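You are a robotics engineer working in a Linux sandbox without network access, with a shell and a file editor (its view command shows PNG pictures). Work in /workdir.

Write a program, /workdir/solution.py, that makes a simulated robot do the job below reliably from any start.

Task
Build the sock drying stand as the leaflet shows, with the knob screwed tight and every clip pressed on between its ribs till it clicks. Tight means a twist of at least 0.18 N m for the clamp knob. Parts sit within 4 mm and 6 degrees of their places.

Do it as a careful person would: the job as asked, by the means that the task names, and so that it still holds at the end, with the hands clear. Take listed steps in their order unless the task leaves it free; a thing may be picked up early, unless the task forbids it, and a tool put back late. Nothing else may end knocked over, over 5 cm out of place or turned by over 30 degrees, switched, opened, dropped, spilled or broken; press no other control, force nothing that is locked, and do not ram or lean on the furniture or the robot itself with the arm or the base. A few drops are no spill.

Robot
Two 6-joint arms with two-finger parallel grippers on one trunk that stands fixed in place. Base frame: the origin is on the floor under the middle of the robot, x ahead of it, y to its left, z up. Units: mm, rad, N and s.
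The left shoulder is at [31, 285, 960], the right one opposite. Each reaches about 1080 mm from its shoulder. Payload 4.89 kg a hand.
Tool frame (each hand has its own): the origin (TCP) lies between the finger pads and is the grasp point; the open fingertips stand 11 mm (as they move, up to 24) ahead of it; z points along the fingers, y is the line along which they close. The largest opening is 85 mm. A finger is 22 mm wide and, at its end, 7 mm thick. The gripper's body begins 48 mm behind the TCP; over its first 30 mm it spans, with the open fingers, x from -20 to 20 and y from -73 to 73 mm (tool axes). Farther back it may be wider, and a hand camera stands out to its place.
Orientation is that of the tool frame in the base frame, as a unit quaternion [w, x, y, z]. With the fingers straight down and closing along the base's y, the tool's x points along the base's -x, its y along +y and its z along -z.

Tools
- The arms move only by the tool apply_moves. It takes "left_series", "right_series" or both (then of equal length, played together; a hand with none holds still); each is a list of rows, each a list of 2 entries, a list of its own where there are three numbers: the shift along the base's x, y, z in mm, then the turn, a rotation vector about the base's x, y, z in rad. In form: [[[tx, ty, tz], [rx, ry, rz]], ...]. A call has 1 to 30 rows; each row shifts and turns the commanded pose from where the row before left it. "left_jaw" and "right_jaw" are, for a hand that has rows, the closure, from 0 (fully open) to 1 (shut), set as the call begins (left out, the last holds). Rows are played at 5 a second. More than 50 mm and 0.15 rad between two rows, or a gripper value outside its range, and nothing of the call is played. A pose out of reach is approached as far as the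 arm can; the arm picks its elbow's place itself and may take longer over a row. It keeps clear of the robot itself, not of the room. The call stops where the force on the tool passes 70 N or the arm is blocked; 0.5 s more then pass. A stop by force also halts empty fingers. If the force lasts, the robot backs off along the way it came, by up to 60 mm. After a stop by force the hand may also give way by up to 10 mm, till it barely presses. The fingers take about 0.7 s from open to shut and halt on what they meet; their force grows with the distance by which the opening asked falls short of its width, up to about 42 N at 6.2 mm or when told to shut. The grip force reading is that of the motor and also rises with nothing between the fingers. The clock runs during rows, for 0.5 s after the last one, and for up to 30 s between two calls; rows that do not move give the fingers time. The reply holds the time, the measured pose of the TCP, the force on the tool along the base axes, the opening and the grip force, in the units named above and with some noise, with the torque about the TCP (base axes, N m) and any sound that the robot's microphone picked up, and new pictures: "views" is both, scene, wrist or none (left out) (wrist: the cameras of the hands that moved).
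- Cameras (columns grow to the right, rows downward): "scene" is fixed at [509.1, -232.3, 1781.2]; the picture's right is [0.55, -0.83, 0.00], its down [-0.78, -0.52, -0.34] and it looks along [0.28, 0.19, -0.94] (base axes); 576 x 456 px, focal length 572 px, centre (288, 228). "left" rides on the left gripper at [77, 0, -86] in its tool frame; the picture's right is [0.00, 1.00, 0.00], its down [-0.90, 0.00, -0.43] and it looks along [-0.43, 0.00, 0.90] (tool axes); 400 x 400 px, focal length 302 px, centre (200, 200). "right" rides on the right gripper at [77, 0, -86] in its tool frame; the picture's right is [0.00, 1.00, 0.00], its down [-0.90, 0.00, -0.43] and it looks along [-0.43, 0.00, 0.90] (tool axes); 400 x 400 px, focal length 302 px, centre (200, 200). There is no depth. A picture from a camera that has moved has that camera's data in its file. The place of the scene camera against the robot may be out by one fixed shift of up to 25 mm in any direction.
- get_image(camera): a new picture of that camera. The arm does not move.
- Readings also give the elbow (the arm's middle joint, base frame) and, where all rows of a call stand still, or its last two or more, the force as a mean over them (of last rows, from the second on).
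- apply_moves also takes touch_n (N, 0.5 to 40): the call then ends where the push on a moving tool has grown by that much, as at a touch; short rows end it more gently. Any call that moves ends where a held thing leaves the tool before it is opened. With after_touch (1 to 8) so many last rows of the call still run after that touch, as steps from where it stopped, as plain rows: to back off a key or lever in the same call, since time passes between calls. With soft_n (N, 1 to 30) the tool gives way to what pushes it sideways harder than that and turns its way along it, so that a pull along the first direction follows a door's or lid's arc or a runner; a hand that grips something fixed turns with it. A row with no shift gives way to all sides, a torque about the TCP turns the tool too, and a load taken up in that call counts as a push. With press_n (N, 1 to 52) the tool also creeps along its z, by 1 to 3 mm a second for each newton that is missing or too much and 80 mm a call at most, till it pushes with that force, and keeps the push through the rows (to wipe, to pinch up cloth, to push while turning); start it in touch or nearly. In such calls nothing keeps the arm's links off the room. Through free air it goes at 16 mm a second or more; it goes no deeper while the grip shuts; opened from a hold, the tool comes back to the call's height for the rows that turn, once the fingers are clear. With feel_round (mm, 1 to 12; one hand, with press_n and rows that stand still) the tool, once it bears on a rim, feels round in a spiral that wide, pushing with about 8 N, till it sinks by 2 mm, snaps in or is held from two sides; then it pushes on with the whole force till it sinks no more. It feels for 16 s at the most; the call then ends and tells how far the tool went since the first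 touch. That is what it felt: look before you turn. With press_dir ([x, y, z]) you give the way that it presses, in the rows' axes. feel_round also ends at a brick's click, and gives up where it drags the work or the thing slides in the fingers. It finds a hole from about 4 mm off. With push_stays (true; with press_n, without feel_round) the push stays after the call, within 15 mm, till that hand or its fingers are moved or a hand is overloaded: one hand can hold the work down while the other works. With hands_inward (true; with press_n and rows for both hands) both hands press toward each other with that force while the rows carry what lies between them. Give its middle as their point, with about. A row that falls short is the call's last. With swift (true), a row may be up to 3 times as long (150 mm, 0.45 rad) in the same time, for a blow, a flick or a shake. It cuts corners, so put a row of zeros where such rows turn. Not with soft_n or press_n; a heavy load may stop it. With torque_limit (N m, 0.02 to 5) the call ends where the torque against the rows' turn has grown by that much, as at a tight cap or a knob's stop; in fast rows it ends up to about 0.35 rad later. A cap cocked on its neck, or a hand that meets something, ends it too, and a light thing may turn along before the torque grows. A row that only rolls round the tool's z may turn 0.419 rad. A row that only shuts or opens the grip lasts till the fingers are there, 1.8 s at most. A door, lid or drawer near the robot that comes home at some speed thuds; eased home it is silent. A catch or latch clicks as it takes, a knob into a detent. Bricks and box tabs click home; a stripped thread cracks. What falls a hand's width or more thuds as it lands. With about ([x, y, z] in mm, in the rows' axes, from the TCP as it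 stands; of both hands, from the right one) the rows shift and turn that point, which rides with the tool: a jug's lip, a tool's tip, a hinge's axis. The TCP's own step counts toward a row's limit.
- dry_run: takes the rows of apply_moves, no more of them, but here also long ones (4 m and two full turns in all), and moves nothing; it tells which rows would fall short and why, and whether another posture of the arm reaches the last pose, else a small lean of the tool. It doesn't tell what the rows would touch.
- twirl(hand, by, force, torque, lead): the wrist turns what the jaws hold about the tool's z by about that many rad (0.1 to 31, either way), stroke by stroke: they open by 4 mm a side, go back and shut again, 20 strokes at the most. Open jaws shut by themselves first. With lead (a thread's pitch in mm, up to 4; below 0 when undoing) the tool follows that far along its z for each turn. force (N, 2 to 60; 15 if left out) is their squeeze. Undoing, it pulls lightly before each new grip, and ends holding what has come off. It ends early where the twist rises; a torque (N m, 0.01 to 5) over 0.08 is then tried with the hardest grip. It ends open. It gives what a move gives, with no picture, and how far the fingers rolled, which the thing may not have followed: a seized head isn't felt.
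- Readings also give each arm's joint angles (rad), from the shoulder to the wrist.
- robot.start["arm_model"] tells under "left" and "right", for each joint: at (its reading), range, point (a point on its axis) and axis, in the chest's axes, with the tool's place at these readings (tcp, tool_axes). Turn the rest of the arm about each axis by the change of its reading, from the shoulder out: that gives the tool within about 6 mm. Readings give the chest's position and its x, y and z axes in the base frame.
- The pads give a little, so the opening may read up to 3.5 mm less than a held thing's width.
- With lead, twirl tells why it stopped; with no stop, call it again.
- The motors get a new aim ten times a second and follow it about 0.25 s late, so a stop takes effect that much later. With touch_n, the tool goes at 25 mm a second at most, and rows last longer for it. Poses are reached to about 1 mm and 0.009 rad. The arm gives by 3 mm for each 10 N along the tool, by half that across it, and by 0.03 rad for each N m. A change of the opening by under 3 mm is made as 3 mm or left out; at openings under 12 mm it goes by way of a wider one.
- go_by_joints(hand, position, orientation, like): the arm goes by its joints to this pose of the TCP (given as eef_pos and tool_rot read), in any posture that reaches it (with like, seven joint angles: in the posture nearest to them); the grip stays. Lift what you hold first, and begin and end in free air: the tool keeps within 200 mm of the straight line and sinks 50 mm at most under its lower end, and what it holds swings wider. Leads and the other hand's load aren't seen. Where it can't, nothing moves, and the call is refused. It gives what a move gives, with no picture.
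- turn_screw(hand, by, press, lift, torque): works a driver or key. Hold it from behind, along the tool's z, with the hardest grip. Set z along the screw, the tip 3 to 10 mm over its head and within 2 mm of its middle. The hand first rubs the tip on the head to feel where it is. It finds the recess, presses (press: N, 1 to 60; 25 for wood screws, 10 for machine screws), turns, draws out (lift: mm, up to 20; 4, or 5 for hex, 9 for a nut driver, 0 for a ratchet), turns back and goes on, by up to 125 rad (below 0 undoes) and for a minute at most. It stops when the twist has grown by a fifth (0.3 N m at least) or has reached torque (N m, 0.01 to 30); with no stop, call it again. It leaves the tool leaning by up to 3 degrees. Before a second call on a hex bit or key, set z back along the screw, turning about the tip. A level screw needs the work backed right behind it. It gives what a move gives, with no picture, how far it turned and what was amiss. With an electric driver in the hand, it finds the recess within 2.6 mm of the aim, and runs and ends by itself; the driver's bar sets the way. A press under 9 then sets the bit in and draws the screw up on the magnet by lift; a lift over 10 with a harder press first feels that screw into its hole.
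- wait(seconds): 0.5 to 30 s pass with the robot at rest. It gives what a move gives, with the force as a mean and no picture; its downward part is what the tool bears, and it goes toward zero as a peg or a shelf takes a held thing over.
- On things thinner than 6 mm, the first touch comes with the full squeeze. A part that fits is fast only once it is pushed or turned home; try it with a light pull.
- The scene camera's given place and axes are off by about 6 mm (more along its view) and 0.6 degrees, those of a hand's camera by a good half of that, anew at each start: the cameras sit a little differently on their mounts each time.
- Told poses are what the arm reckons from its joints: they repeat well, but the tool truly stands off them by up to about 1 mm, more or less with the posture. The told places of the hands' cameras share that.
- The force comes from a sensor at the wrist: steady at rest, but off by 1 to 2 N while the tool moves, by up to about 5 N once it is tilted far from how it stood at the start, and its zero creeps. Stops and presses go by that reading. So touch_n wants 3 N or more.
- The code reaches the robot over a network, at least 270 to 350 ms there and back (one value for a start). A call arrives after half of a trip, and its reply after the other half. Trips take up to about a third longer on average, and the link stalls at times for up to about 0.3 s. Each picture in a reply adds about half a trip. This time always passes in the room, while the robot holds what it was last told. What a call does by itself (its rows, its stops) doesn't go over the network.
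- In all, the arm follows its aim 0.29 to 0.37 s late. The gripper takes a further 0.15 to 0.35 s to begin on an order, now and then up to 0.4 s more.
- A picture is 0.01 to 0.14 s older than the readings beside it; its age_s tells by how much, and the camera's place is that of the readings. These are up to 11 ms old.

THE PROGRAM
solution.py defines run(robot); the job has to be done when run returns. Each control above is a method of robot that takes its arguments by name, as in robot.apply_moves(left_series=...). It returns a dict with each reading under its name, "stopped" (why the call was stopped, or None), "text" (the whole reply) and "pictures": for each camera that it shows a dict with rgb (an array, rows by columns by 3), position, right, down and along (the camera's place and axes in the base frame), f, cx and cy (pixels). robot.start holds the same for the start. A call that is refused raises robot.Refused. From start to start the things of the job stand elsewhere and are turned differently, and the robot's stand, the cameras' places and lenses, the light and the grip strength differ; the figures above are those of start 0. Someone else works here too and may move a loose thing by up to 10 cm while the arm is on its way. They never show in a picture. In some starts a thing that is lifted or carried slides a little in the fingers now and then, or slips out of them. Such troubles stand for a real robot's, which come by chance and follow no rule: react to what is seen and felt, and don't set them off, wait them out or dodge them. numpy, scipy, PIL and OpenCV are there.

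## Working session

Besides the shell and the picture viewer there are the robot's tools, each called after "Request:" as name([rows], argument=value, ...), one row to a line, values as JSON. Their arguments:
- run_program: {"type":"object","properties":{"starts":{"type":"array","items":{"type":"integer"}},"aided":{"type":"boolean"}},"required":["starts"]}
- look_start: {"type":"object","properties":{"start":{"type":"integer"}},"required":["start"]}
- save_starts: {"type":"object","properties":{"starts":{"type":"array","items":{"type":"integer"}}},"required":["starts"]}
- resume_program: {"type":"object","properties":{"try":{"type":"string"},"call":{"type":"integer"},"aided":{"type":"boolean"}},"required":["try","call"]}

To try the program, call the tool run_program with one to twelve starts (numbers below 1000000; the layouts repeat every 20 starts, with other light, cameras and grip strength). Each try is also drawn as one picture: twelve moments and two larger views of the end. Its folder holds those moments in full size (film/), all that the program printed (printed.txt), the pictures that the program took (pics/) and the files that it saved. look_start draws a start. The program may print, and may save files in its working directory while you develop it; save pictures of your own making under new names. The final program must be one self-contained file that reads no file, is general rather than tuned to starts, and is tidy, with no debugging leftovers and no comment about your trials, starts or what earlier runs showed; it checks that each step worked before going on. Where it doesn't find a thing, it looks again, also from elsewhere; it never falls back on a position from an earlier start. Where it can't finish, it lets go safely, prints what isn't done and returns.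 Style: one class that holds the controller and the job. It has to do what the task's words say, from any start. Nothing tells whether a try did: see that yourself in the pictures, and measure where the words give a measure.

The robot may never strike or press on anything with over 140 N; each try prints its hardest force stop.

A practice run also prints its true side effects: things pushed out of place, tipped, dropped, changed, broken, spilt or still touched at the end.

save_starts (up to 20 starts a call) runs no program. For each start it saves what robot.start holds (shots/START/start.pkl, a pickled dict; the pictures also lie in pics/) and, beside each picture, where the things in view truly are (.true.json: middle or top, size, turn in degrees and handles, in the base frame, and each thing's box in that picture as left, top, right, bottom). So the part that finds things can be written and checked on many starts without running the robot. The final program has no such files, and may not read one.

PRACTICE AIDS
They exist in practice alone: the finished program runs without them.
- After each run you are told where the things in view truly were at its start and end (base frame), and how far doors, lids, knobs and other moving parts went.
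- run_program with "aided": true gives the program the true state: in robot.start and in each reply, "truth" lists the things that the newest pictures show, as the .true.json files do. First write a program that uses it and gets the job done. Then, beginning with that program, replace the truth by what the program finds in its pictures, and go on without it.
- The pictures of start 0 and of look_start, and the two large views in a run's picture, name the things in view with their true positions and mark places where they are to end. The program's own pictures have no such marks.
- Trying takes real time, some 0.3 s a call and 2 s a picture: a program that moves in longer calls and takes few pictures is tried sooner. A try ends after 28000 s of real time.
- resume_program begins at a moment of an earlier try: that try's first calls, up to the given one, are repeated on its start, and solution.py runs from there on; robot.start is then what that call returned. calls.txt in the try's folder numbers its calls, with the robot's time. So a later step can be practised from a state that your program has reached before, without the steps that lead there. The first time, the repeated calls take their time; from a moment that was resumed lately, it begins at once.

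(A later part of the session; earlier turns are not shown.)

Request:
run_program(starts=[102,103,105,106,107,109,112,114,117,118,119,110], aided=true)

```text
start 102: the program ran to its end; ended at 906 s after 316 calls; force stops 0; side effects: none; picture: runs/010_start102/film.png
truly, at the start (base frame, mm): stand foot middle [707.0, 79.0, 762.0], turned 70.0 degrees; square pole middle [639.0, 330.0, 753.0], turned 93.0 degrees; arm hub middle [753.0, -93.0, 752.0], turned 43.0 degrees; stand arm middle [901.0, 378.0, 762.0], turned -85.0 degrees; stand arm middle [779.0, 423.0, 746.0], turned -62.0 degrees; stand arm middle [794.0, 287.0, 746.0], turned 16.0 degrees; stand arm middle [914.0, 176.0, 746.0], turned -179.0 degrees; clamp knob middle [694.0, -198.0, 751.0], turned -97.0 degrees; blue sock clip middle [794.0, -187.0, 766.0], turned -112.0 degrees; blue sock clip middle [837.0, -112.0, 766.0], turned -83.0 degrees; blue sock clip middle [799.0, -253.0, 748.0], turned -78.0 degrees; blue sock clip middle [759.0, -367.0, 766.0], turned -64.0 degrees; yellow sock clip middle [918.0, -172.0, 766.0], turned -70.0 degrees; yellow sock clip middle [931.0, -242.0, 766.0], turned -108.0 degrees; yellow sock clip middle [998.0, -240.0, 766.0], turned -122.0 degrees; yellow sock clip middle [952.0, -326.0, 748.0], turned 137.0 degrees
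truly, at the end (base frame, mm): stand foot middle [719.0, 3.0, 762.0], turned 77.0 degrees; square pole middle [719.0, 3.0, 867.0], turned 167.0 degrees; arm hub middle [718.0, 3.0, 942.0], turned 77.0 degrees; stand arm middle [700.0, -77.0, 952.0], turned -103.0 degrees; stand arm middle [736.0, 83.0, 952.0], turned 78.0 degrees; stand arm middle [639.0, 21.0, 952.0], turned 167.0 degrees; stand arm middle [798.0, -17.0, 952.0], turned -14.0 degrees; clamp knob middle [719.0, 3.0, 979.0], turned -60.0 degrees; blue sock clip middle [702.0, -67.0, 946.0], turned -103.0 degrees; blue sock clip middle [648.0, 19.0, 947.0], turned -13.0 degrees; blue sock clip middle [788.0, -15.0, 947.0], turned 166.0 degrees; blue sock clip middle [734.0, 73.0, 946.0], turned -102.0 degrees; yellow sock clip middle [594.0, 31.0, 947.0], turned -12.0 degrees; yellow sock clip middle [843.0, -29.0, 946.0], turned 165.0 degrees; yellow sock clip middle [745.0, 128.0, 946.0], turned -102.0 degrees; yellow sock clip middle [690.0, -122.0, 946.0], turned 77.0 degrees
1 setbacks; 906s The stand is built. calls 316 cpu 28

start 103: the program ran to its end; ended at 768 s after 241 calls; force stops 0; side effects: none; picture: runs/010_start103/film.png
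truly, at the start (base frame, mm): stand foot middle [851.0, 27.0, 762.0], turned 155.0 degrees; square pole middle [704.0, 412.0, 753.0], turned 98.0 degrees; arm hub middle [852.0, -454.0, 752.0], turned -72.0 degrees; stand arm middle [827.0, 431.0, 762.0], turned -92.0 degrees; stand arm middle [872.0, 430.0, 762.0], turned -92.0 degrees; stand arm middle [973.0, 301.0, 746.0], turned -88.0 degrees; stand arm middle [836.0, 276.0, 746.0], turned 89.0 degrees; clamp knob middle [719.0, -204.0, 751.0], turned -78.0 degrees; blue sock clip middle [814.0, -179.0, 766.0], turned -114.0 degrees; blue sock clip middle [843.0, -232.0, 766.0], turned -123.0 degrees; blue sock clip middle [813.0, -282.0, 766.0], turned -110.0 degrees; blue sock clip middle [908.0, -284.0, 766.0], turned -86.0 degrees; yellow sock clip middle [892.0, -160.0, 766.0], turned -118.0 degrees; yellow sock clip middle [970.0, -216.0, 748.0], turned 112.0 degrees; yellow sock clip middle [1027.0, -306.0, 766.0], turned -56.0 degrees; yellow sock clip middle [913.0, -349.0, 766.0], turned -122.0 degrees
truly, at the end (base frame, mm): stand foot middle [761.0, -2.0, 762.0], turned 167.0 degrees; arm hub middle [761.0, -2.0, 942.0], turned -14.0 degrees; stand arm middle [780.0, 77.0, 952.0], turned 77.0 degrees; stand arm middle [740.0, -81.0, 952.0], turned -104.0 degrees; stand arm middle [841.0, -22.0, 952.0], turned -13.0 degrees; stand arm middle [682.0, 18.0, 952.0], turned 166.0 degrees; clamp knob middle [761.0, -3.0, 979.0], turned -22.0 degrees; blue sock clip middle [778.0, 67.0, 946.0], turned -104.0 degrees; blue sock clip middle [831.0, -20.0, 947.0], turned -14.0 degrees; blue sock clip middle [743.0, -72.0, 946.0], turned -104.0 degrees; blue sock clip middle [691.0, 15.0, 946.0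], turned -13.0 degrees; yellow sock clip middle [729.0, -126.0, 946.0], turned -104.0 degrees; yellow sock clip middle [637.0, 29.0, 946.0], turned 166.0 degrees; yellow sock clip middle [886.0, -32.0, 947.0], turned -14.0 degrees; yellow sock clip middle [791.0, 122.0, 946.0], turned -104.0 degrees
2 setbacks; 768s The stand is built. calls 241 cpu 28

start 105: the program ran to its end; ended at 769 s after 264 calls; force stops 0; side effects: none; picture: runs/010_start105/film.png
truly, at the start (base frame, mm): stand foot middle [820.0, -38.0, 762.0], turned 180.0 degrees; square pole middle [691.0, 315.0, 753.0], turned 86.0 degrees; arm hub middle [696.0, -306.0, 752.0], turned 121.0 degrees; stand arm middle [629.0, 255.0, 746.0], turned 91.0 degrees; stand arm middle [866.0, 329.0, 762.0], turned -102.0 degrees; stand arm middle [780.0, 172.0, 746.0], turned -64.0 degrees; stand arm middle [963.0, 164.0, 746.0], turned -174.0 degrees; clamp knob middle [703.0, -440.0, 751.0], turned -116.0 degrees; blue sock clip middle [825.0, -182.0, 766.0], turned -103.0 degrees; blue sock clip middle [810.0, -325.0, 748.0], turned -156.0 degrees; blue sock clip middle [919.0, -349.0, 766.0], turned -82.0 degrees; blue sock clip middle [808.0, -469.0, 766.0], turned -66.0 degrees; yellow sock clip middle [940.0, -280.0, 766.0], turned -125.0 degrees; yellow sock clip middle [1005.0, -288.0, 766.0], turned -108.0 degrees; yellow sock clip middle [957.0, -412.0, 766.0], turned -108.0 degrees; yellow sock clip middle [804.0, -407.0, 766.0], turned -121.0 degrees
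truly, at the end (base frame, mm): stand foot middle [721.0, -45.0, 762.0], turned 167.0 degrees; square pole middle [721.0, -45.0, 868.0], turned 167.0 degrees; arm hub middle [721.0, -45.0, 942.0], turned 167.0 degrees; stand arm middle [801.0, -64.0, 952.0], turned -13.0 degrees; stand arm middle [702.0, -125.0, 952.0], turned -103.0 degrees; stand arm middle [740.0, 34.0, 952.0], turned 77.0 degrees; stand arm middle [641.0, -27.0, 953.0], turned 168.0 degrees; clamp knob middle [721.0, -45.0, 979.0], turned -73.0 degrees; blue sock clip middle [738.0, 25.0, 946.0], turned -104.0 degrees; blue sock clip middle [651.0, -29.0, 947.0], turned 168.0 degrees; blue sock clip middle [705.0, -115.0, 946.0], turned -104.0 degrees; blue sock clip middle [791.0, -62.0, 946.0], turned -13.0 degrees; yellow sock clip middle [751.0, 79.0, 946.0], turned -103.0 degrees; yellow sock clip middle [846.0, -74.0, 946.0], turned 167.0 degrees; yellow sock clip middle [596.0, -17.0, 947.0], turned -12.0 degrees; yellow sock clip middle [692.0, -170.0, 946.0], turned -104.0 degrees
0 setbacks; 768s The stand is built. calls 264 cpu 25

start 106: the program ran to its end; ended at 784 s after 238 calls; force stops 0; side effects: none; picture: runs/010_start106/film.png
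truly, at the start (base frame, mm): stand foot middle [742.0, 38.0, 762.0], turned -24.0 degrees; square pole middle [700.0, 381.0, 753.0], turned 90.0 degrees; arm hub middle [936.0, -94.0, 752.0], turned -163.0 degrees; stand arm middle [647.0, 335.0, 746.0], turned -96.0 degrees; stand arm middle [917.0, 277.0, 746.0], turned -93.0 degrees; stand arm middle [855.0, 390.0, 762.0], turned -77.0 degrees; stand arm middle [899.0, 400.0, 762.0], turned -77.0 degrees; clamp knob middle [756.0, -268.0, 751.0], turned -71.0 degrees; blue sock clip middle [781.0, -164.0, 766.0], turned -89.0 degrees; blue sock clip middle [855.0, -220.0, 766.0], turned -96.0 degrees; blue sock clip middle [842.0, -283.0, 748.0], turned 150.0 degrees; blue sock clip middle [805.0, -402.0, 748.0], turned 49.0 degrees; yellow sock clip middle [935.0, -160.0, 766.0], turned -99.0 degrees; yellow sock clip middle [950.0, -234.0, 748.0], turned -161.0 degrees; yellow sock clip middle [918.0, -309.0, 766.0], turned -86.0 degrees; yellow sock clip middle [1040.0, -358.0, 766.0], turned -125.0 degrees
truly, at the end (base frame, mm): stand foot middle [714.0, -62.0, 762.0], turned -13.0 degrees; square pole middle [714.0, -62.0, 867.0], turned 167.0 degrees; arm hub middle [714.0, -62.0, 942.0], turned 166.0 degrees; stand arm middle [794.0, -82.0, 952.0], turned -14.0 degrees; stand arm middle [635.0, -41.0, 952.0], turned 166.0 degrees; stand arm middle [694.0, -141.0, 952.0], turned -104.0 degrees; stand arm middle [734.0, 18.0, 952.0], turned 76.0 degrees; clamp knob middle [714.0, -62.0, 979.0], turned -25.0 degrees; blue sock clip middle [732.0, 8.0, 946.0], turned -104.0 degrees; blue sock clip middle [696.0, -131.0, 946.0], turned -104.0 degrees; blue sock clip middle [644.0, -44.0, 946.0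], turned 166.0 degrees; blue sock clip middle [784.0, -79.0, 947.0], turned 165.0 degrees; yellow sock clip middle [746.0, 62.0, 946.0], turned -104.0 degrees; yellow sock clip middle [839.0, -92.0, 947.0], turned 166.0 degrees; yellow sock clip middle [683.0, -186.0, 946.0], turned -104.0 degrees; yellow sock clip middle [590.0, -30.0, 946.0], turned -14.0 degrees
1 setbacks; 784s The stand is built. calls 238 cpu 29

start 107: the program ran to its end; ended at 733 s after 235 calls; force stops 0; side effects: none; picture: runs/010_start107/film.png
truly, at the start (base frame, mm): stand foot middle [876.0, 112.0, 762.0], turned -166.0 degrees; square pole middle [649.0, 337.0, 753.0], turned 81.0 degrees; arm hub middle [687.0, -407.0, 752.0], turned 76.0 degrees; stand arm middle [783.0, 293.0, 746.0], turned 38.0 degrees; stand arm middle [816.0, 434.0, 762.0], turned -102.0 degrees; stand arm middle [1033.0, 247.0, 746.0], turned 75.0 degrees; stand arm middle [904.0, 415.0, 762.0], turned -102.0 degrees; clamp knob middle [763.0, -249.0, 751.0], turned -118.0 degrees; blue sock clip middle [759.0, -174.0, 766.0], turned -122.0 degrees; blue sock clip middle [841.0, -236.0, 766.0], turned -99.0 degrees; blue sock clip middle [751.0, -323.0, 766.0], turned -68.0 degrees; blue sock clip middle [821.0, -332.0, 766.0], turned -67.0 degrees; yellow sock clip middle [855.0, -140.0, 748.0], turned 111.0 degrees; yellow sock clip middle [920.0, -200.0, 766.0], turned -85.0 degrees; yellow sock clip middle [979.0, -238.0, 766.0], turned -82.0 degrees; yellow sock clip middle [1001.0, -359.0, 766.0], turned -84.0 degrees
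truly, at the end (base frame, mm): stand foot middle [725.0, -45.0, 762.0], turned 164.0 degrees; square pole middle [725.0, -46.0, 868.0], turned 164.0 degrees; arm hub middle [725.0, -45.0, 942.0], turned 73.0 degrees; stand arm middle [803.0, -69.0, 952.0], turned -17.0 degrees; stand arm middle [748.0, 34.0, 952.0], turned 74.0 degrees; stand arm middle [647.0, -21.0, 952.0], turned 163.0 degrees; stand arm middle [702.0, -124.0, 952.0], turned -106.0 degrees; clamp knob middle [725.0, -46.0, 979.0], turned 172.0 degrees; blue sock clip middle [745.0, 24.0, 947.0], turned -105.0 degrees; blue sock clip middle [705.0, -115.0, 946.0], turned -106.0 degrees; blue sock clip middle [794.0, -66.0, 946.0], turned -16.0 degrees; blue sock clip middle [656.0, -24.0, 947.0], turned -17.0 degrees; yellow sock clip middle [760.0, 78.0, 947.0], turned -106.0 degrees; yellow sock clip middle [689.0, -168.0, 946.0], turned -105.0 degrees; yellow sock clip middle [602.0, -8.0, 947.0], turned -16.0 degrees; yellow sock clip middle [848.0, -82.0, 946.0], turned -16.0 degrees
0 setbacks; 733s The stand is built. calls 235 cpu 25

start 109: the program ran to its end; ended at 862 s after 274 calls; force stops 0; side effects: sock blue on the floor; picture: runs/010_start109/film.png
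truly, at the start (base frame, mm): stand foot middle [902.0, 94.0, 762.0], turned 179.0 degrees; square pole middle [736.0, 171.0, 753.0], turned 34.0 degrees; arm hub middle [723.0, 21.0, 752.0], turned 39.0 degrees; stand arm middle [716.0, 362.0, 746.0], turned -19.0 degrees; stand arm middle [712.0, 580.0, 746.0], turned 10.0 degrees; stand arm middle [889.0, 317.0, 746.0], turned 63.0 degrees; stand arm middle [940.0, 352.0, 746.0], turned 73.0 degrees; clamp knob middle [746.0, -160.0, 751.0], turned -92.0 degrees; blue sock clip middle [804.0, -67.0, 748.0], turned 177.0 degrees; blue sock clip middle [835.0, -127.0, 766.0], turned -90.0 degrees; blue sock clip middle [823.0, -192.0, 748.0], turned -92.0 degrees; blue sock clip middle [745.0, -273.0, 766.0], turned -96.0 degrees; yellow sock clip middle [929.0, -36.0, 766.0], turned -71.0 degrees; yellow sock clip middle [974.0, -115.0, 748.0], turned -13.0 degrees; yellow sock clip middle [959.0, -194.0, 766.0], turned -85.0 degrees; yellow sock clip middle [924.0, -279.0, 766.0], turned -108.0 degrees
truly, at the end (base frame, mm): stand foot middle [726.0, -20.0, 762.0], turned 164.0 degrees; square pole middle [726.0, -20.0, 867.0], turned 74.0 degrees; arm hub middle [726.0, -20.0, 942.0], turned 72.0 degrees; stand arm middle [752.0, 58.0, 953.0], turned 72.0 degrees; stand arm middle [701.0, -98.0, 952.0], turned -107.0 degrees; stand arm middle [804.0, -46.0, 952.0], turned -18.0 degrees; stand arm middle [648.0, 6.0, 952.0], turned 162.0 degrees; clamp knob middle [726.0, -20.0, 979.0], turned -124.0 degrees; blue sock clip middle [757.0, -544.0, 8.0], turned 102.0 degrees; blue sock clip middle [840.0, -293.0, 748.0], turned -100.0 degrees; blue sock clip middle [749.0, 49.0, 947.0], turned -107.0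 degrees; blue sock clip middle [704.0, -89.0, 946.0], turned -107.0 degrees; yellow sock clip middle [929.0, -36.0, 766.0], turned -71.0 degrees; yellow sock clip middle [974.0, -115.0, 748.0], turned -13.0 degrees; yellow sock clip middle [959.0, -194.0, 766.0], turned -85.0 degrees; yellow sock clip middle [924.0, -279.0, 766.0], turned -108.0 degrees
7 setbacks; 862s Not done: 2 x blue, 4 x yellow. calls 274 cpu 30

start 112: the program ran to its end; ended at 514 s after 151 calls; force stops 0; side effects: none; picture: runs/010_start112/film.png
truly, at the start (base frame, mm): stand foot middle [740.0, -21.0, 762.0], turned 79.0 degrees; square pole middle [698.0, 390.0, 753.0], turned 91.0 degrees; arm hub middle [957.0, 5.0, 752.0], turned -23.0 degrees; stand arm middle [875.0, 176.0, 746.0], turned 32.0 degrees; stand arm middle [995.0, 454.0, 746.0], turned -90.0 degrees; stand arm middle [622.0, 350.0, 746.0], turned -76.0 degrees; stand arm middle [780.0, 335.0, 746.0], turned -63.0 degrees; clamp knob middle [735.0, -298.0, 751.0], turned -73.0 degrees; blue sock clip middle [757.0, -196.0, 748.0], turned -54.0 degrees; blue sock clip middle [842.0, -213.0, 748.0], turned -107.0 degrees; blue sock clip middle [818.0, -299.0, 766.0], turned -89.0 degrees; blue sock clip middle [840.0, -399.0, 766.0], turned -113.0 degrees; yellow sock clip middle [934.0, -165.0, 766.0], turned -120.0 degrees; yellow sock clip middle [1001.0, -169.0, 766.0], turned -75.0 degrees; yellow sock clip middle [984.0, -281.0, 748.0], turned -14.0 degrees; yellow sock clip middle [954.0, -382.0, 766.0], turned -110.0 degrees
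truly, at the end (base frame, mm): stand foot middle [714.0, -46.0, 762.0], turned 76.0 degrees; square pole middle [714.0, -47.0, 868.0], turned 166.0 degrees; arm hub middle [714.0, -47.0, 942.0], turned -14.0 degrees; stand arm middle [733.0, 33.0, 950.0], turned 76.0 degrees; stand arm middle [995.0, 454.0, 746.0], turned -90.0 degrees; stand arm middle [622.0, 350.0, 746.0], turned -76.0 degrees; stand arm middle [695.0, -127.0, 950.0], turned -104.0 degrees; clamp knob middle [735.0, -298.0, 751.0], turned -73.0 degrees; blue sock clip middle [639.0, -371.0, 766.0], turned -60.0 degrees; blue sock clip middle [640.0, 197.0, 748.0], turned -80.0 degrees; blue sock clip middle [818.0, -299.0, 766.0], turned -89.0 degrees; blue sock clip middle [840.0, -399.0, 766.0], turned -113.0 degrees; yellow sock clip middle [934.0, -165.0, 766.0], turned -120.0 degrees; yellow sock clip middle [1001.0, -169.0, 766.0], turned -75.0 degrees; yellow sock clip middle [984.0, -281.0, 748.0], turned -14.0 degrees; yellow sock clip middle [954.0, -382.0, 766.0], turned -110.0 degrees
5 setbacks; 514s Not done: 2 x arm, 1 x knob, 4 x blue, 4 x yellow, the knob is not tight. calls 151 cpu 49

start 114: the program ran to its end; ended at 890 s after 295 calls; force stops 0; side effects: none; picture: runs/010_start114/film.png
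truly, at the start (base frame, mm): stand foot middle [753.0, -15.0, 762.0], turned 97.0 degrees; square pole middle [701.0, 430.0, 753.0], turned 74.0 degrees; arm hub middle [669.0, -319.0, 752.0], turned -74.0 degrees; stand arm middle [800.0, 205.0, 746.0], turned -33.0 degrees; stand arm middle [878.0, 415.0, 762.0], turned -92.0 degrees; stand arm middle [964.0, 240.0, 746.0], turned -137.0 degrees; stand arm middle [1099.0, 283.0, 746.0], turned 177.0 degrees; clamp knob middle [698.0, -203.0, 751.0], turned 58.0 degrees; blue sock clip middle [948.0, -94.0, 748.0], turned -8.0 degrees; blue sock clip middle [791.0, -234.0, 766.0], turned -121.0 degrees; blue sock clip middle [953.0, -206.0, 766.0], turned -112.0 degrees; blue sock clip middle [741.0, -388.0, 766.0], turned -111.0 degrees; yellow sock clip middle [830.0, -177.0, 766.0], turned -82.0 degrees; yellow sock clip middle [889.0, -231.0, 766.0], turned -83.0 degrees; yellow sock clip middle [1065.0, -274.0, 766.0], turned -101.0 degrees; yellow sock clip middle [927.0, -359.0, 748.0], turned -22.0 degrees
truly, at the end (base frame, mm): stand foot middle [719.0, -45.0, 762.0], turned 61.0 degrees; square pole middle [719.0, -45.0, 867.0], turned 151.0 degrees; arm hub middle [720.0, -45.0, 942.0], turned -30.0 degrees; stand arm middle [761.0, 25.0, 952.0], turned 60.0 degrees; stand arm middle [675.0, -114.0, 952.0], turned -124.0 degrees; stand arm middle [649.0, -4.0, 952.0], turned 150.0 degrees; stand arm middle [791.0, -86.0, 952.0], turned -29.0 degrees; clamp knob middle [719.0, -45.0, 979.0], turned 53.0 degrees; blue sock clip middle [782.0, -81.0, 947.0], turned -29.0 degrees; blue sock clip middle [756.0, 17.0, 946.0], turned -120.0 degrees; blue sock clip middle [657.0, -9.0, 946.0], turned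 -30.0 degrees; blue sock clip middle [681.0, -106.0, 946.0], turned -124.0 degrees; yellow sock clip middle [609.0, 19.0, 946.0], turned -30.0 degrees; yellow sock clip middle [831.0, -108.0, 947.0], turned -29.0 degrees; yellow sock clip middle [649.0, -152.0, 946.0], turned -125.0 degrees; yellow sock clip middle [784.0, 65.0, 946.0], turned -120.0 degrees
2 setbacks; 890s The stand is built. calls 295 cpu 32

start 117: the program ran to its end; ended at 1032 s after 340 calls; force stops 0; side effects: none; picture: runs/010_start117/film.png
truly, at the start (base frame, mm): stand foot middle [884.0, 171.0, 762.0], turned 23.0 degrees; square pole middle [651.0, 491.0, 753.0], turned 96.0 degrees; arm hub middle [722.0, 124.0, 752.0], turned -88.0 degrees; stand arm middle [777.0, 481.0, 762.0], turned -52.0 degrees; stand arm middle [827.0, 359.0, 746.0], turned -163.0 degrees; stand arm middle [848.0, 536.0, 762.0], turned -52.0 degrees; stand arm middle [884.0, 563.0, 762.0], turned -52.0 degrees; clamp knob middle [762.0, -114.0, 751.0], turned -4.0 degrees; blue sock clip middle [818.0, -51.0, 766.0], turned -89.0 degrees; blue sock clip middle [715.0, -33.0, 766.0], turned -63.0 degrees; blue sock clip middle [734.0, -190.0, 748.0], turned -58.0 degrees; blue sock clip middle [782.0, -254.0, 766.0], turned -71.0 degrees; yellow sock clip middle [881.0, -27.0, 766.0], turned -111.0 degrees; yellow sock clip middle [957.0, -24.0, 766.0], turned -107.0 degrees; yellow sock clip middle [932.0, -131.0, 748.0], turned -171.0 degrees; yellow sock clip middle [1021.0, -144.0, 766.0], turned -66.0 degrees
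truly, at the end (base frame, mm): stand foot middle [708.0, -33.0, 762.0], turned -17.0 degrees; square pole middle [708.0, -32.0, 867.0], turned 163.0 degrees; arm hub middle [708.0, -32.0, 942.0], turned -108.0 degrees; stand arm middle [683.0, -110.0, 952.0], turned -108.0 degrees; stand arm middle [631.0, -6.0, 952.0], turned 161.0 degrees; stand arm middle [733.0, 46.0, 952.0], turned 73.0 degrees; stand arm middle [786.0, -58.0, 952.0], turned -18.0 degrees; clamp knob middle [708.0, -32.0, 979.0], turned -54.0 degrees; blue sock clip middle [686.0, -101.0, 946.0], turned -109.0 degrees; blue sock clip middle [777.0, -55.0, 947.0], turned -19.0 degrees; blue sock clip middle [640.0, -9.0, 947.0], turned -20.0 degrees; blue sock clip middle [730.0, 36.0, 948.0], turned -108.0 degrees; yellow sock clip middle [830.0, -73.0, 947.0], turned 161.0 degrees; yellow sock clip middle [747.0, 90.0, 947.0], turned -107.0 degrees; yellow sock clip middle [587.0, 9.0, 947.0], turned 162.0 degrees; yellow sock clip middle [668.0, -154.0, 946.0], turned 70.0 degrees
2 setbacks; 1032s The stand is built. calls 340 cpu 36

start 118: the program ran to its end; ended at 713 s after 238 calls; force stops 0; side effects: none; picture: runs/010_start118/film.png
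truly, at the start (base frame, mm): stand foot middle [764.0, 12.0, 762.0], turned -104.0 degrees; square pole middle [678.0, 381.0, 753.0], turned 70.0 degrees; arm hub middle [688.0, -158.0, 752.0], turned -8.0 degrees; stand arm middle [859.0, 189.0, 746.0], turned 156.0 degrees; stand arm middle [825.0, 379.0, 762.0], turned -106.0 degrees; stand arm middle [868.0, 366.0, 762.0], turned -106.0 degrees; stand arm middle [912.0, 354.0, 762.0], turned -106.0 degrees; clamp knob middle [732.0, -294.0, 751.0], turned 104.0 degrees; blue sock clip middle [925.0, -64.0, 766.0], turned -88.0 degrees; blue sock clip middle [883.0, -183.0, 766.0], turned -87.0 degrees; blue sock clip middle [843.0, -263.0, 766.0], turned -71.0 degrees; blue sock clip middle [802.0, -316.0, 766.0], turned -59.0 degrees; yellow sock clip middle [921.0, -132.0, 766.0], turned -111.0 degrees; yellow sock clip middle [1019.0, -211.0, 766.0], turned -87.0 degrees; yellow sock clip middle [1018.0, -302.0, 766.0], turned -55.0 degrees; yellow sock clip middle [795.0, -408.0, 748.0], turned -124.0 degrees
truly, at the end (base frame, mm): stand foot middle [719.0, -60.0, 762.0], turned -109.0 degrees; square pole middle [718.0, -60.0, 867.0], turned 161.0 degrees; arm hub middle [718.0, -60.0, 942.0], turned -19.0 degrees; stand arm middle [641.0, -33.0, 952.0], turned 162.0 degrees; stand arm middle [795.0, -87.0, 952.0], turned -19.0 degrees; stand arm middle [746.0, 17.0, 952.0], turned 71.0 degrees; stand arm middle [691.0, -137.0, 952.0], turned -109.0 degrees; clamp knob middle [718.0, -60.0, 979.0], turned 41.0 degrees; blue sock clip middle [742.0, 8.0, 946.0], turned -109.0 degrees; blue sock clip middle [695.0, -127.0, 946.0], turned -109.0 degrees; blue sock clip middle [786.0, -84.0, 946.0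], turned -20.0 degrees; blue sock clip middle [650.0, -36.0, 947.0], turned -18.0 degrees; yellow sock clip middle [761.0, 61.0, 946.0], turned -109.0 degrees; yellow sock clip middle [839.0, -102.0, 946.0], turned -20.0 degrees; yellow sock clip middle [676.0, -180.0, 946.0], turned -109.0 degrees; yellow sock clip middle [597.0, -19.0, 947.0], turned -18.0 degrees
0 setbacks; 713s The stand is built. calls 238 cpu 27

start 119: the program ran to its end; ended at 740 s after 250 calls; force stops 0; side effects: none; picture: runs/010_start119/film.png
truly, at the start (base frame, mm): stand foot middle [777.0, 97.0, 762.0], turned -131.0 degrees; square pole middle [665.0, 387.0, 753.0], turned 106.0 degrees; arm hub middle [857.0, -80.0, 752.0], turned 156.0 degrees; stand arm middle [803.0, 514.0, 746.0], turned 171.0 degrees; stand arm middle [850.0, 266.0, 746.0], turned -8.0 degrees; stand arm middle [893.0, 378.0, 762.0], turned -90.0 degrees; stand arm middle [938.0, 378.0, 762.0], turned -90.0 degrees; clamp knob middle [661.0, -199.0, 751.0], turned 57.0 degrees; blue sock clip middle [940.0, -120.0, 766.0], turned -80.0 degrees; blue sock clip middle [826.0, -214.0, 766.0], turned -118.0 degrees; blue sock clip middle [730.0, -308.0, 766.0], turned -73.0 degrees; blue sock clip middle [840.0, -295.0, 766.0], turned -107.0 degrees; yellow sock clip middle [976.0, -186.0, 766.0], turned -65.0 degrees; yellow sock clip middle [908.0, -241.0, 766.0], turned -100.0 degrees; yellow sock clip middle [1047.0, -242.0, 766.0], turned -113.0 degrees; yellow sock clip middle [797.0, -409.0, 766.0], turned -123.0 degrees
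truly, at the end (base frame, mm): stand foot middle [715.0, -45.0, 762.0], turned -103.0 degrees; square pole middle [715.0, -45.0, 867.0], turned 167.0 degrees; arm hub middle [715.0, -45.0, 942.0], turned 165.0 degrees; stand arm middle [794.0, -66.0, 952.0], turned -14.0 degrees; stand arm middle [636.0, -25.0, 952.0], turned 167.0 degrees; stand arm middle [736.0, 34.0, 952.0], turned 76.0 degrees; stand arm middle [695.0, -124.0, 952.0], turned -104.0 degrees; clamp knob middle [715.0, -45.0, 979.0], turned 1.0 degrees; blue sock clip middle [734.0, 24.0, 946.0], turned -104.0 degrees; blue sock clip middle [698.0, -115.0, 946.0], turned -104.0 degrees; blue sock clip middle [645.0, -28.0, 947.0], turned -14.0 degrees; blue sock clip middle [785.0, -63.0, 946.0], turned -15.0 degrees; yellow sock clip middle [591.0, -15.0, 947.0], turned -14.0 degrees; yellow sock clip middle [748.0, 78.0, 946.0], turned -105.0 degrees; yellow sock clip middle [839.0, -77.0, 946.0], turned 165.0 degrees; yellow sock clip middle [684.0, -169.0, 946.0], turned -104.0 degrees
1 setbacks; 740s The stand is built. calls 250 cpu 27

start 110: the program ran to its end; ended at 1162 s after 388 calls; force stops 0; side effects: none; picture: runs/010_start110/film.png
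truly, at the start (base frame, mm): stand foot middle [727.0, 19.0, 762.0], turned 33.0 degrees; square pole middle [674.0, 411.0, 753.0], turned 81.0 degrees; arm hub middle [671.0, -293.0, 752.0], turned -123.0 degrees; stand arm middle [654.0, 212.0, 746.0], turned 116.0 degrees; stand arm middle [924.0, 120.0, 746.0], turned 45.0 degrees; stand arm middle [872.0, 243.0, 746.0], turned -168.0 degrees; stand arm middle [921.0, 429.0, 762.0], turned -83.0 degrees; clamp knob middle [765.0, -327.0, 751.0], turned -163.0 degrees; blue sock clip middle [714.0, -172.0, 748.0], turned -175.0 degrees; blue sock clip middle [809.0, -222.0, 748.0], turned 130.0 degrees; blue sock clip middle [839.0, -303.0, 766.0], turned -90.0 degrees; blue sock clip middle [842.0, -372.0, 766.0], turned -66.0 degrees; yellow sock clip middle [964.0, -99.0, 748.0], turned -149.0 degrees; yellow sock clip middle [911.0, -182.0, 766.0], turned -61.0 degrees; yellow sock clip middle [1004.0, -302.0, 748.0], turned 140.0 degrees; yellow sock clip middle [897.0, -264.0, 766.0], turned -75.0 degrees
truly, at the end (base frame, mm): stand foot middle [714.0, -45.0, 762.0], turned 77.0 degrees; square pole middle [714.0, -45.0, 868.0], turned 166.0 degrees; arm hub middle [714.0, -44.0, 942.0], turned -105.0 degrees; stand arm middle [694.0, -124.0, 952.0], turned -104.0 degrees; stand arm middle [735.0, 35.0, 952.0], turned 76.0 degrees; stand arm middle [793.0, -65.0, 952.0], turned -14.0 degrees; stand arm middle [635.0, -24.0, 952.0], turned 166.0 degrees; clamp knob middle [714.0, -45.0, 979.0], turned -114.0 degrees; blue sock clip middle [696.0, -114.0, 947.0], turned 77.0 degrees; blue sock clip middle [732.0, 25.0, 946.0], turned -105.0 degrees; blue sock clip middle [644.0, -26.0, 947.0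], turned -14.0 degrees; blue sock clip middle [784.0, -62.0, 947.0], turned -14.0 degrees; yellow sock clip middle [746.0, 79.0, 946.0], turned 76.0 degrees; yellow sock clip middle [590.0, -13.0, 946.0], turned -15.0 degrees; yellow sock clip middle [683.0, -169.0, 947.0], turned 76.0 degrees; yellow sock clip middle [838.0, -76.0, 948.0], turned -14.0 degrees
6 setbacks; 1162s The stand is built. calls 388 cpu 39
```

```bash
cd /workdir; for s in 102 103 106 109 112 114 117 119 110; do echo == $s; grep -n "^!!" runs/010_start$s/log.txt | cut -c1-150 | head -10; done; cat my/lg.py | cut -c1-200
```

```text
== 102
604:!! Setback: the yellow does not go into its seat.
663:!! The stand is built.
== 103
124:!! Setback: the fingers did not get the arm.
131:!! Setback: the arm slipped out of the hand.
557:!! The stand is built.
== 106
159:!! Setback: the arm is not where it was.
557:!! The stand is built.
== 109
188:!! Setback: the arm is not where it was.
196:!! Setback: the arm is not where it was.
432:!! Setback: the blue is not where it was.
449:!! Setback: the blue slipped out of the hand.
466:!! Setback: the blue is nowhere to be seen.
485:!! Setback: the blue is nowhere to be seen.
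503:!! Setback: the blue is nowhere to be seen.
505:!! Not done: 2 x blue, 4 x yellow.
== 112
173:!! Setback: stopped in row 11 (left hand): the arm was blocked (forearm on something outside); the commanded pose is now the measured one.
177:!! Setback: the arm is not where it was.
197:!! Setback: the arm is nowhere to be seen.
218:!! Setback: the arm is nowhere to be seen.
242:!! Setback: the arm is nowhere to be seen.
244:!! Not done: 2 x arm, 1 x knob, 4 x blue, 4 x yellow, the knob is not tight.
== 114
315:!! Setback: the stand is not where it was.
346:!! Setback: the stand is not where it was.
658:!! The stand is built.
== 117
536:!! Setback: the yellow slipped out of the hand.
580:!! Setback: there is no free way for the hand.
711:!! The stand is built.
== 119
363:!! Setback: there is no free way for the hand.
568:!! The stand is built.
== 110
38:!! Setback: the foot sits askew in the hand.
98:!! Setback: the pole does not go into its seat.
208:!! Setback: the arm slipped out of the hand.
286:!! Setback: no hand can get at the arm.
292:!! Setback: no hand can get at the arm.
300:!! Setback: the arm is not where it was.
778:!! The stand is built.
"""lg.py START [from to] [-c]: compact log; -c hides the calls that did nothing special"""
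import sys,re,glob
a=[x for x in sys.argv[1:] if not x.startswith('-')]
d=a[0] if '/' in a[0] else sorted(glob.glob(f'/workdir/runs/*_start{a[0]}'))[-1]
lo,hi=(int(a[1]),int(a[2])) if len(a)>2 else (0,10**9)
n=0
for l in open(d+'/log.txt'):
    l=l.rstrip()
    m=re.match(r'\s+#(\d+) ',l)
    if m: n=int(m.group(1))
    if not lo<=n<=hi: continue
    if m:
        if '-c' in sys.argv and not re.search('press_n|torque_limit|heard|TOUCH|touch:|left the|block|STOP',l): continue
        if '-x' in sys.argv: continue
        l=re.sub(r'(The )?(left|right)?[^|]*joints allow a turn[^|]*','',l) if '|' in l and 0 else l
        l=re.sub(r' cpu[\d.]+','',l); l=l.replace("'views': 'wrist'","V").replace("'left_jaw'","j").replace("'right_jaw'","j").replace("'touch_n'","T").replace("'press_dir': [0, 0, -1]","dn").replace(
        head,_,tail=l.partition(' g')
        g,_,tail=tail.partition(' ')
        parts=[p.strip() for p in tail.split('|')]
        parts=[re.sub(r'(?i)(the )?\w*\W*\w*.?s? joints allow a turn.*','',p)[:70] for p in parts]
        l=head.strip()+' g'+g+' '+' | '.join(p for p in parts if p)
        l='  '+l
    print(l[:230].replace(', ',','))
```

View /workdir/runs/010_start102/film.png

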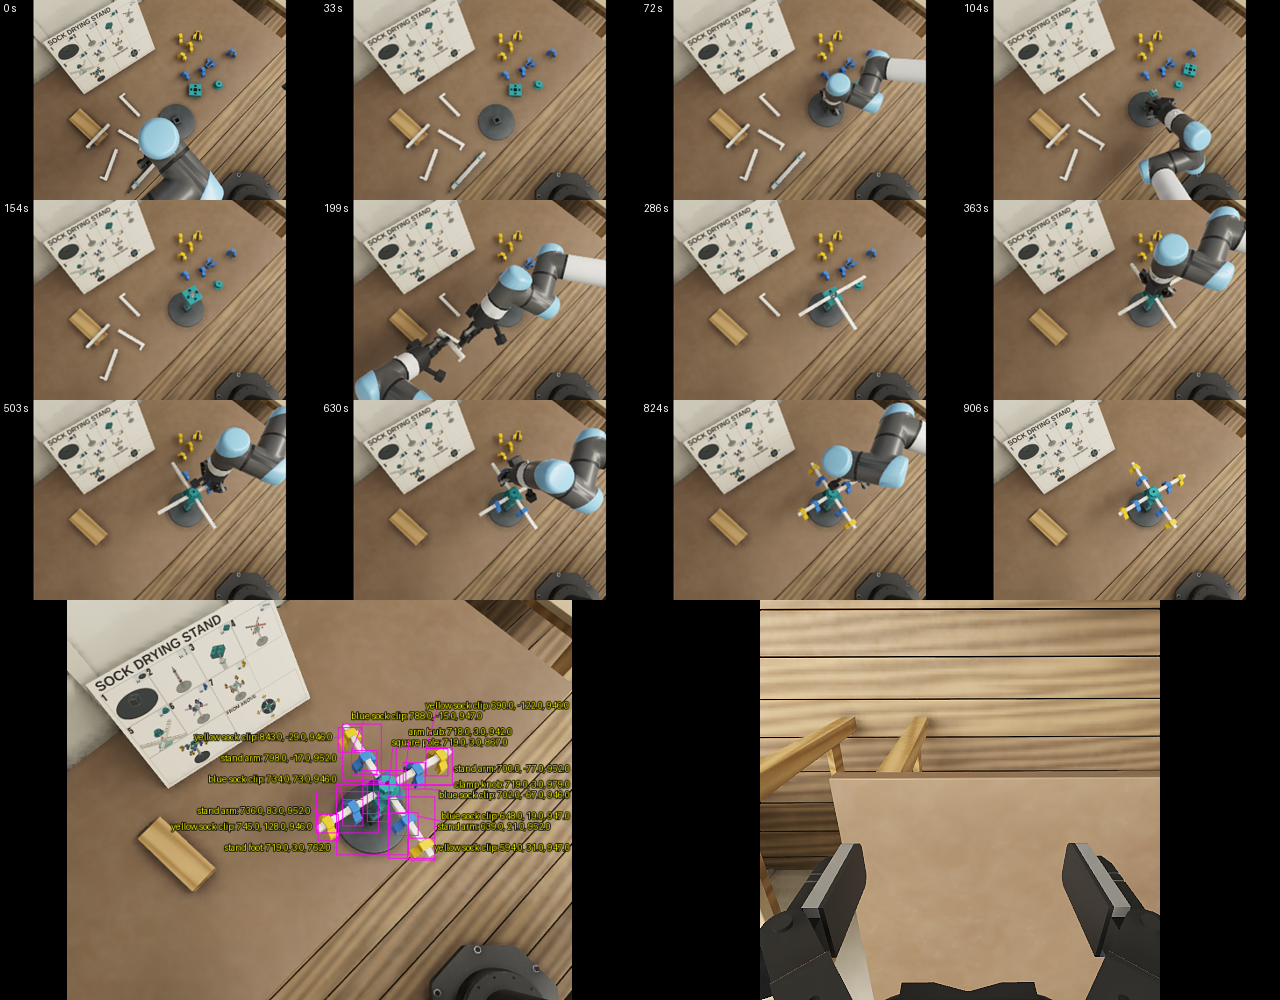

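```bash
cd /workdir && ls && ls runs | tail -15 && wc -l src/*.py
```

```text
__pycache__
build.sh
my
pics
runs
shots
solution.py
src
start0
tmp
009_start117
009_start118
009_start119
010_start102
010_start103
010_start105
010_start106
010_start107
010_start109
010_start110
010_start112
010_start114
010_start117
010_start118
010_start119
  206 src/a_geom.py
  429 src/b_vision.py
  330 src/c_plan.py
  898 src/d_job.py
 1863 total
```

```bash
cd /workdir && cat src/a_geom.py | head -c 14000
```

```text
"""Builds the sock drying stand of the leaflet.

Foot, pole, hub, four arms, knob, blue clips on the inner slots, yellow clips on the outer ones.
Every thing is a model of convex solids that is fitted to the hand cameras' pictures.  A planner
chooses hands and grasps, with a set-down or a handover where one grasp will not do.
Lengths are in mm, angles in rad, and poses are 4 x 4 matrices in the base frame.
"""
import functools
import itertools
from types import SimpleNamespace as Record

import cv2
import numpy as np
from scipy.spatial import ConvexHull
from scipy.spatial.distance import cdist
from scipy.spatial.transform import Rotation

cv2.setNumThreads(1)

# ---------------------------------------------------------------------------- geometry

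X, Y, Z = np.eye(3)
QUARTER = np.pi / 2
DEGREE = np.pi / 180
TABLE = 740.0
HANDS = ("left", "right")
norm, inverse = np.linalg.norm, np.linalg.inv


def turn(vector):
    return cv2.Rodrigues(np.array(vector, float))[0]


def turn_between(start, end):
    """The rotation vector, in base axes, that turns one pose into another."""
    return Rotation.from_matrix(end[:3, :3] @ start[:3, :3].T).as_rotvec()


def pose(place=(0, 0, 0), rotation=(0, 0, 0)):
    """A pose from a place and a rotation vector or matrix."""
    result = np.eye(4)
    result[:3, :3] = rotation if np.ndim(rotation) == 2 else turn(rotation)
    result[:3, 3] = place
    return result


def shifted(start, shift):
    return pose(start[:3, 3] + shift, start[:3, :3])


def placed(at, points):
    return np.asarray(points, float) @ at[:3, :3].T + at[:3, 3]


def unit(vector):
    return vector / norm(vector, axis=-1, keepdims=True)


def heading_of(at):
    return np.arctan2(at[1, 0] - at[0, 1], at[0, 0] + at[1, 1])


def apart(a, b):
    """The level distance between points."""
    return norm((np.asarray(a) - b)[..., :2], axis=-1)


def tool_axes(pointing, closing):
    return np.column_stack([np.cross(closing, pointing), closing, pointing])


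def box(xs, ys, zs):
    return np.array(list(itertools.product(xs, ys, zs)), float)


def square(half, zs):
    return box((-half, half), (-half, half), zs)


def drum(radius, zs, sides):
    angles = np.arange(sides) * 2 * np.pi / sides
    return np.array([(radius * np.cos(a), radius * np.sin(a), z) for z in zs for a in angles])


def slab(half, outline):
    """A solid of an outline in (y, z) that reaches equally far to both sides along x."""
    return np.array([(x, y, z) for x in (-half, half) for y, z in outline], float)


def rectangle(x, y, half_x, half_y, z):
    return np.array([(x + a * half_x, y + b * half_y, z)
                     for a, b in ((1, 1), (-1, 1), (-1, -1), (1, -1))], float)


def make_shape(solids, rims=()):
    """A union of convex solids (colour, corners), with the rims (colour, loop, facing) of holes.

    Each edge keeps the two planes that meet in it and a point on its near side.  A rim's
    second plane faces no camera, so that it counts as an outline whenever its face is seen.
    """
    planes, edges = [], []
    for colour, corners in solids:
        faces = ConvexHull(corners).equations
        faces = faces[np.unique(faces.round(3) + 0.0, axis=0, return_index=True)[1]]
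        planes.append(faces)
        touches = np.abs(corners @ faces[:, :3].T + faces[:, 3]) < 1e-2
        for i, j in zip(*np.nonzero(np.triu(touches.astype(int) @ touches.T > 1, 1))):
            first, second = faces[touches[i] & touches[j]][:2]
            edges.append((corners[i], corners[j], first, second, corners.mean(0), colour, False))
    for colour, loop, facing in rims:
        for a, b in zip(loop, np.roll(loop, -1, 0)):
            edges.append((a, b, np.append(facing, -facing @ a), (0, 0, 0, -1),
                          a + b - loop.mean(0), colour, True))
    most = max(map(len, planes))
    corners = np.vstack([points for _, points in solids])
    middle = (corners.min(0) + corners.max(0)) / 2
    names = ("a", "b", "first", "second", "near", "colour", "rim")
    return Record(
        colours=np.array([colour for colour, _ in solids]), corners=corners,
        splits=np.cumsum([len(points) for _, points in solids])[:-1],
        planes=np.array([np.pad(faces, ((0, most - len(faces)), (0, 0)), "edge") for faces in planes]),
        edges=Record(**dict(zip(names, map(np.array, zip(*edges))))),
        middle=middle, half=corners.max(0) - middle, radius=norm(corners - middle, axis=1).max())


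def distance_to(thing, points):
    """A lower bound of each point's distance from a thing, negative within it."""
    shape, local = thing.shape, placed(inverse(thing.pose), points)
    by_faces = (shape.planes[..., :3] @ local.T + shape.planes[..., 3:]).max(1).min(0)
    by_box = norm(np.maximum(np.abs(local - shape.middle) - shape.half, 0), axis=1)
    return np.where(by_box > 0, np.maximum(by_faces, by_box), by_faces)


def middle_of(thing):
    return placed(thing.pose, thing.shape.middle)


# ---------------------------------------------------------------------------- the things

BATTEN_TOP = 24.0
DISC_TOP = 12.0


def clip_shape(colour):
    leg = ([(6.5, 34), (10.5, 34), (10.5, 48), (6.5, 48)],
           [(8.5, 0), (13.4, 0), (15.8, 23), (15.8, 29.76), (10.5, 34), (6.5, 34), (6.5, 30)],
           [(18.3, 0), (23, 0), (23, 24), (15.8, 29.76), (15.8, 23)])
    return make_shape([(colour, box((-8, 8), (-10.5, 10.5), (48, 53)))]
                      + [(colour, slab(8, [(side * y, z) for y, z in outline]))
                         for outline in leg for side in (1, -1)])


SHAPES = dict(
    foot=make_shape([("grey", np.vstack([drum(85, (0, 8.6), 64), drum(81, (DISC_TOP,), 64)])),
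                     ("grey", square(16, (DISC_TOP, 44)))],
                    [("grey", rectangle(0, 0, 8.5, 8.5, 44), Z)]),
    pole=make_shape([("mirror", square(8, (0, 201))), ("steel", drum(4, (201, 231), 8)),
                     ("white", box((-8.1, -7.9), (-8, 8), (0, 201))),
                     ("teal", square(13, (32, 38))), ("teal", square(13, (172, 178)))]),
    hub=make_shape([("teal", square(29, (0, 24)))],
                   [("teal", rectangle(*hole, z), facing) for z, facing in ((24, Z), (0, -Z))
                    for hole in ((0, 0, 8.5, 8.5), (20, 0, 4.5, 5.5), (-20, 0, 4.5, 5.5),
                                 (0, 20, 5.5, 4.5), (0, -20, 5.5, 4.5))]),
    arm=make_shape([("white", box((-6, 130), (-6, 6), (0, 14))),
                    ("white", np.vstack([box((-4, 4), (-5, 5), (0, -16)), box((-2.5, 2.5), (-3.5, 3.5), (-20,))]))]
                   + [("white", box((x - 1, x + 1), (-6, 6), (14, 17))) for x in (41.7, 62.2, 98, 118.3)]),
    knob=make_shape([("teal", drum(24.2, (0, 4), 24)), ("teal", drum(16.3, (4, 22), 24))]
                    + [("teal", box((-18, 18), (-1.8, 1.8), (4, 22)) @ turn(k * QUARTER / 2 * Z)) for k in range(4)],
                    [("teal", drum(4.25, (z,), 8), facing) for z, facing in ((22, Z), (0, -Z))]),
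    blue=clip_shape("blue"),
    yellow=clip_shape("yellow"),
    batten=make_shape([("tan", box((-35, 35), (-90, 90), (0, BATTEN_TOP)))]),
    leaflet=make_shape([("white", np.vstack([box((0, 200), (-210, 210), (0,)), box((100,), (-210, 210), (266,))]))]))


def make_thing(kind, at):
    """A thing; once it is built into the stand, base is the part that bears it."""
    return Record(kind=kind, shape=SHAPES[kind], pose=at, base=None)


def without(things, *unwanted):
    return [thing for thing in things if not any(thing is other for other in unwanted)]


def lying(kind, rotation):
    """The pose of a part that is so turned and lies on the table, its middle over the origin."""
    shape, at = SHAPES[kind], pose(rotation=rotation)
    x, y, _ = placed(at, shape.middle)
    return shifted(at, (-x, -y, TABLE - placed(at, shape.corners)[:, 2].min()))


def fingertip(opening):
    """How far the fingertips stand ahead of the TCP."""
    return np.sqrt(57.1 ** 2 - (opening / 2 - 4.9) ** 2) - 32.5


@functools.lru_cache(maxsize=None)
def gripper_shape(opening):
    """The fingers as they hide things from the hand's own camera."""
    inner, tip = opening / 2, fingertip(opening)
    outlines = ((11, [(inner, tip), (inner + 7.5, tip), (inner + 7.5, tip - 37.5), (inner, tip - 37.5)]),
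                (9, [(inner + 7, tip - 2), (inner + 16, tip - 12), (inner + 18, tip - 37), (inner + 7, tip - 37)]),
                (15, [(inner + 1, tip - 36), (inner + 18, tip - 28), (inner + 33, tip - 50), (inner + 1, tip - 52)]),
                (21, [(inner + 1, tip - 42), (inner + 33, tip - 46), (74, -78), (60, -100), (5, -100), (5, -85)]))
    return make_shape([("dark", slab(half, [(side * y, z) for y, z in outline]))
                       for half, outline in outlines for side in (1, -1)])
```

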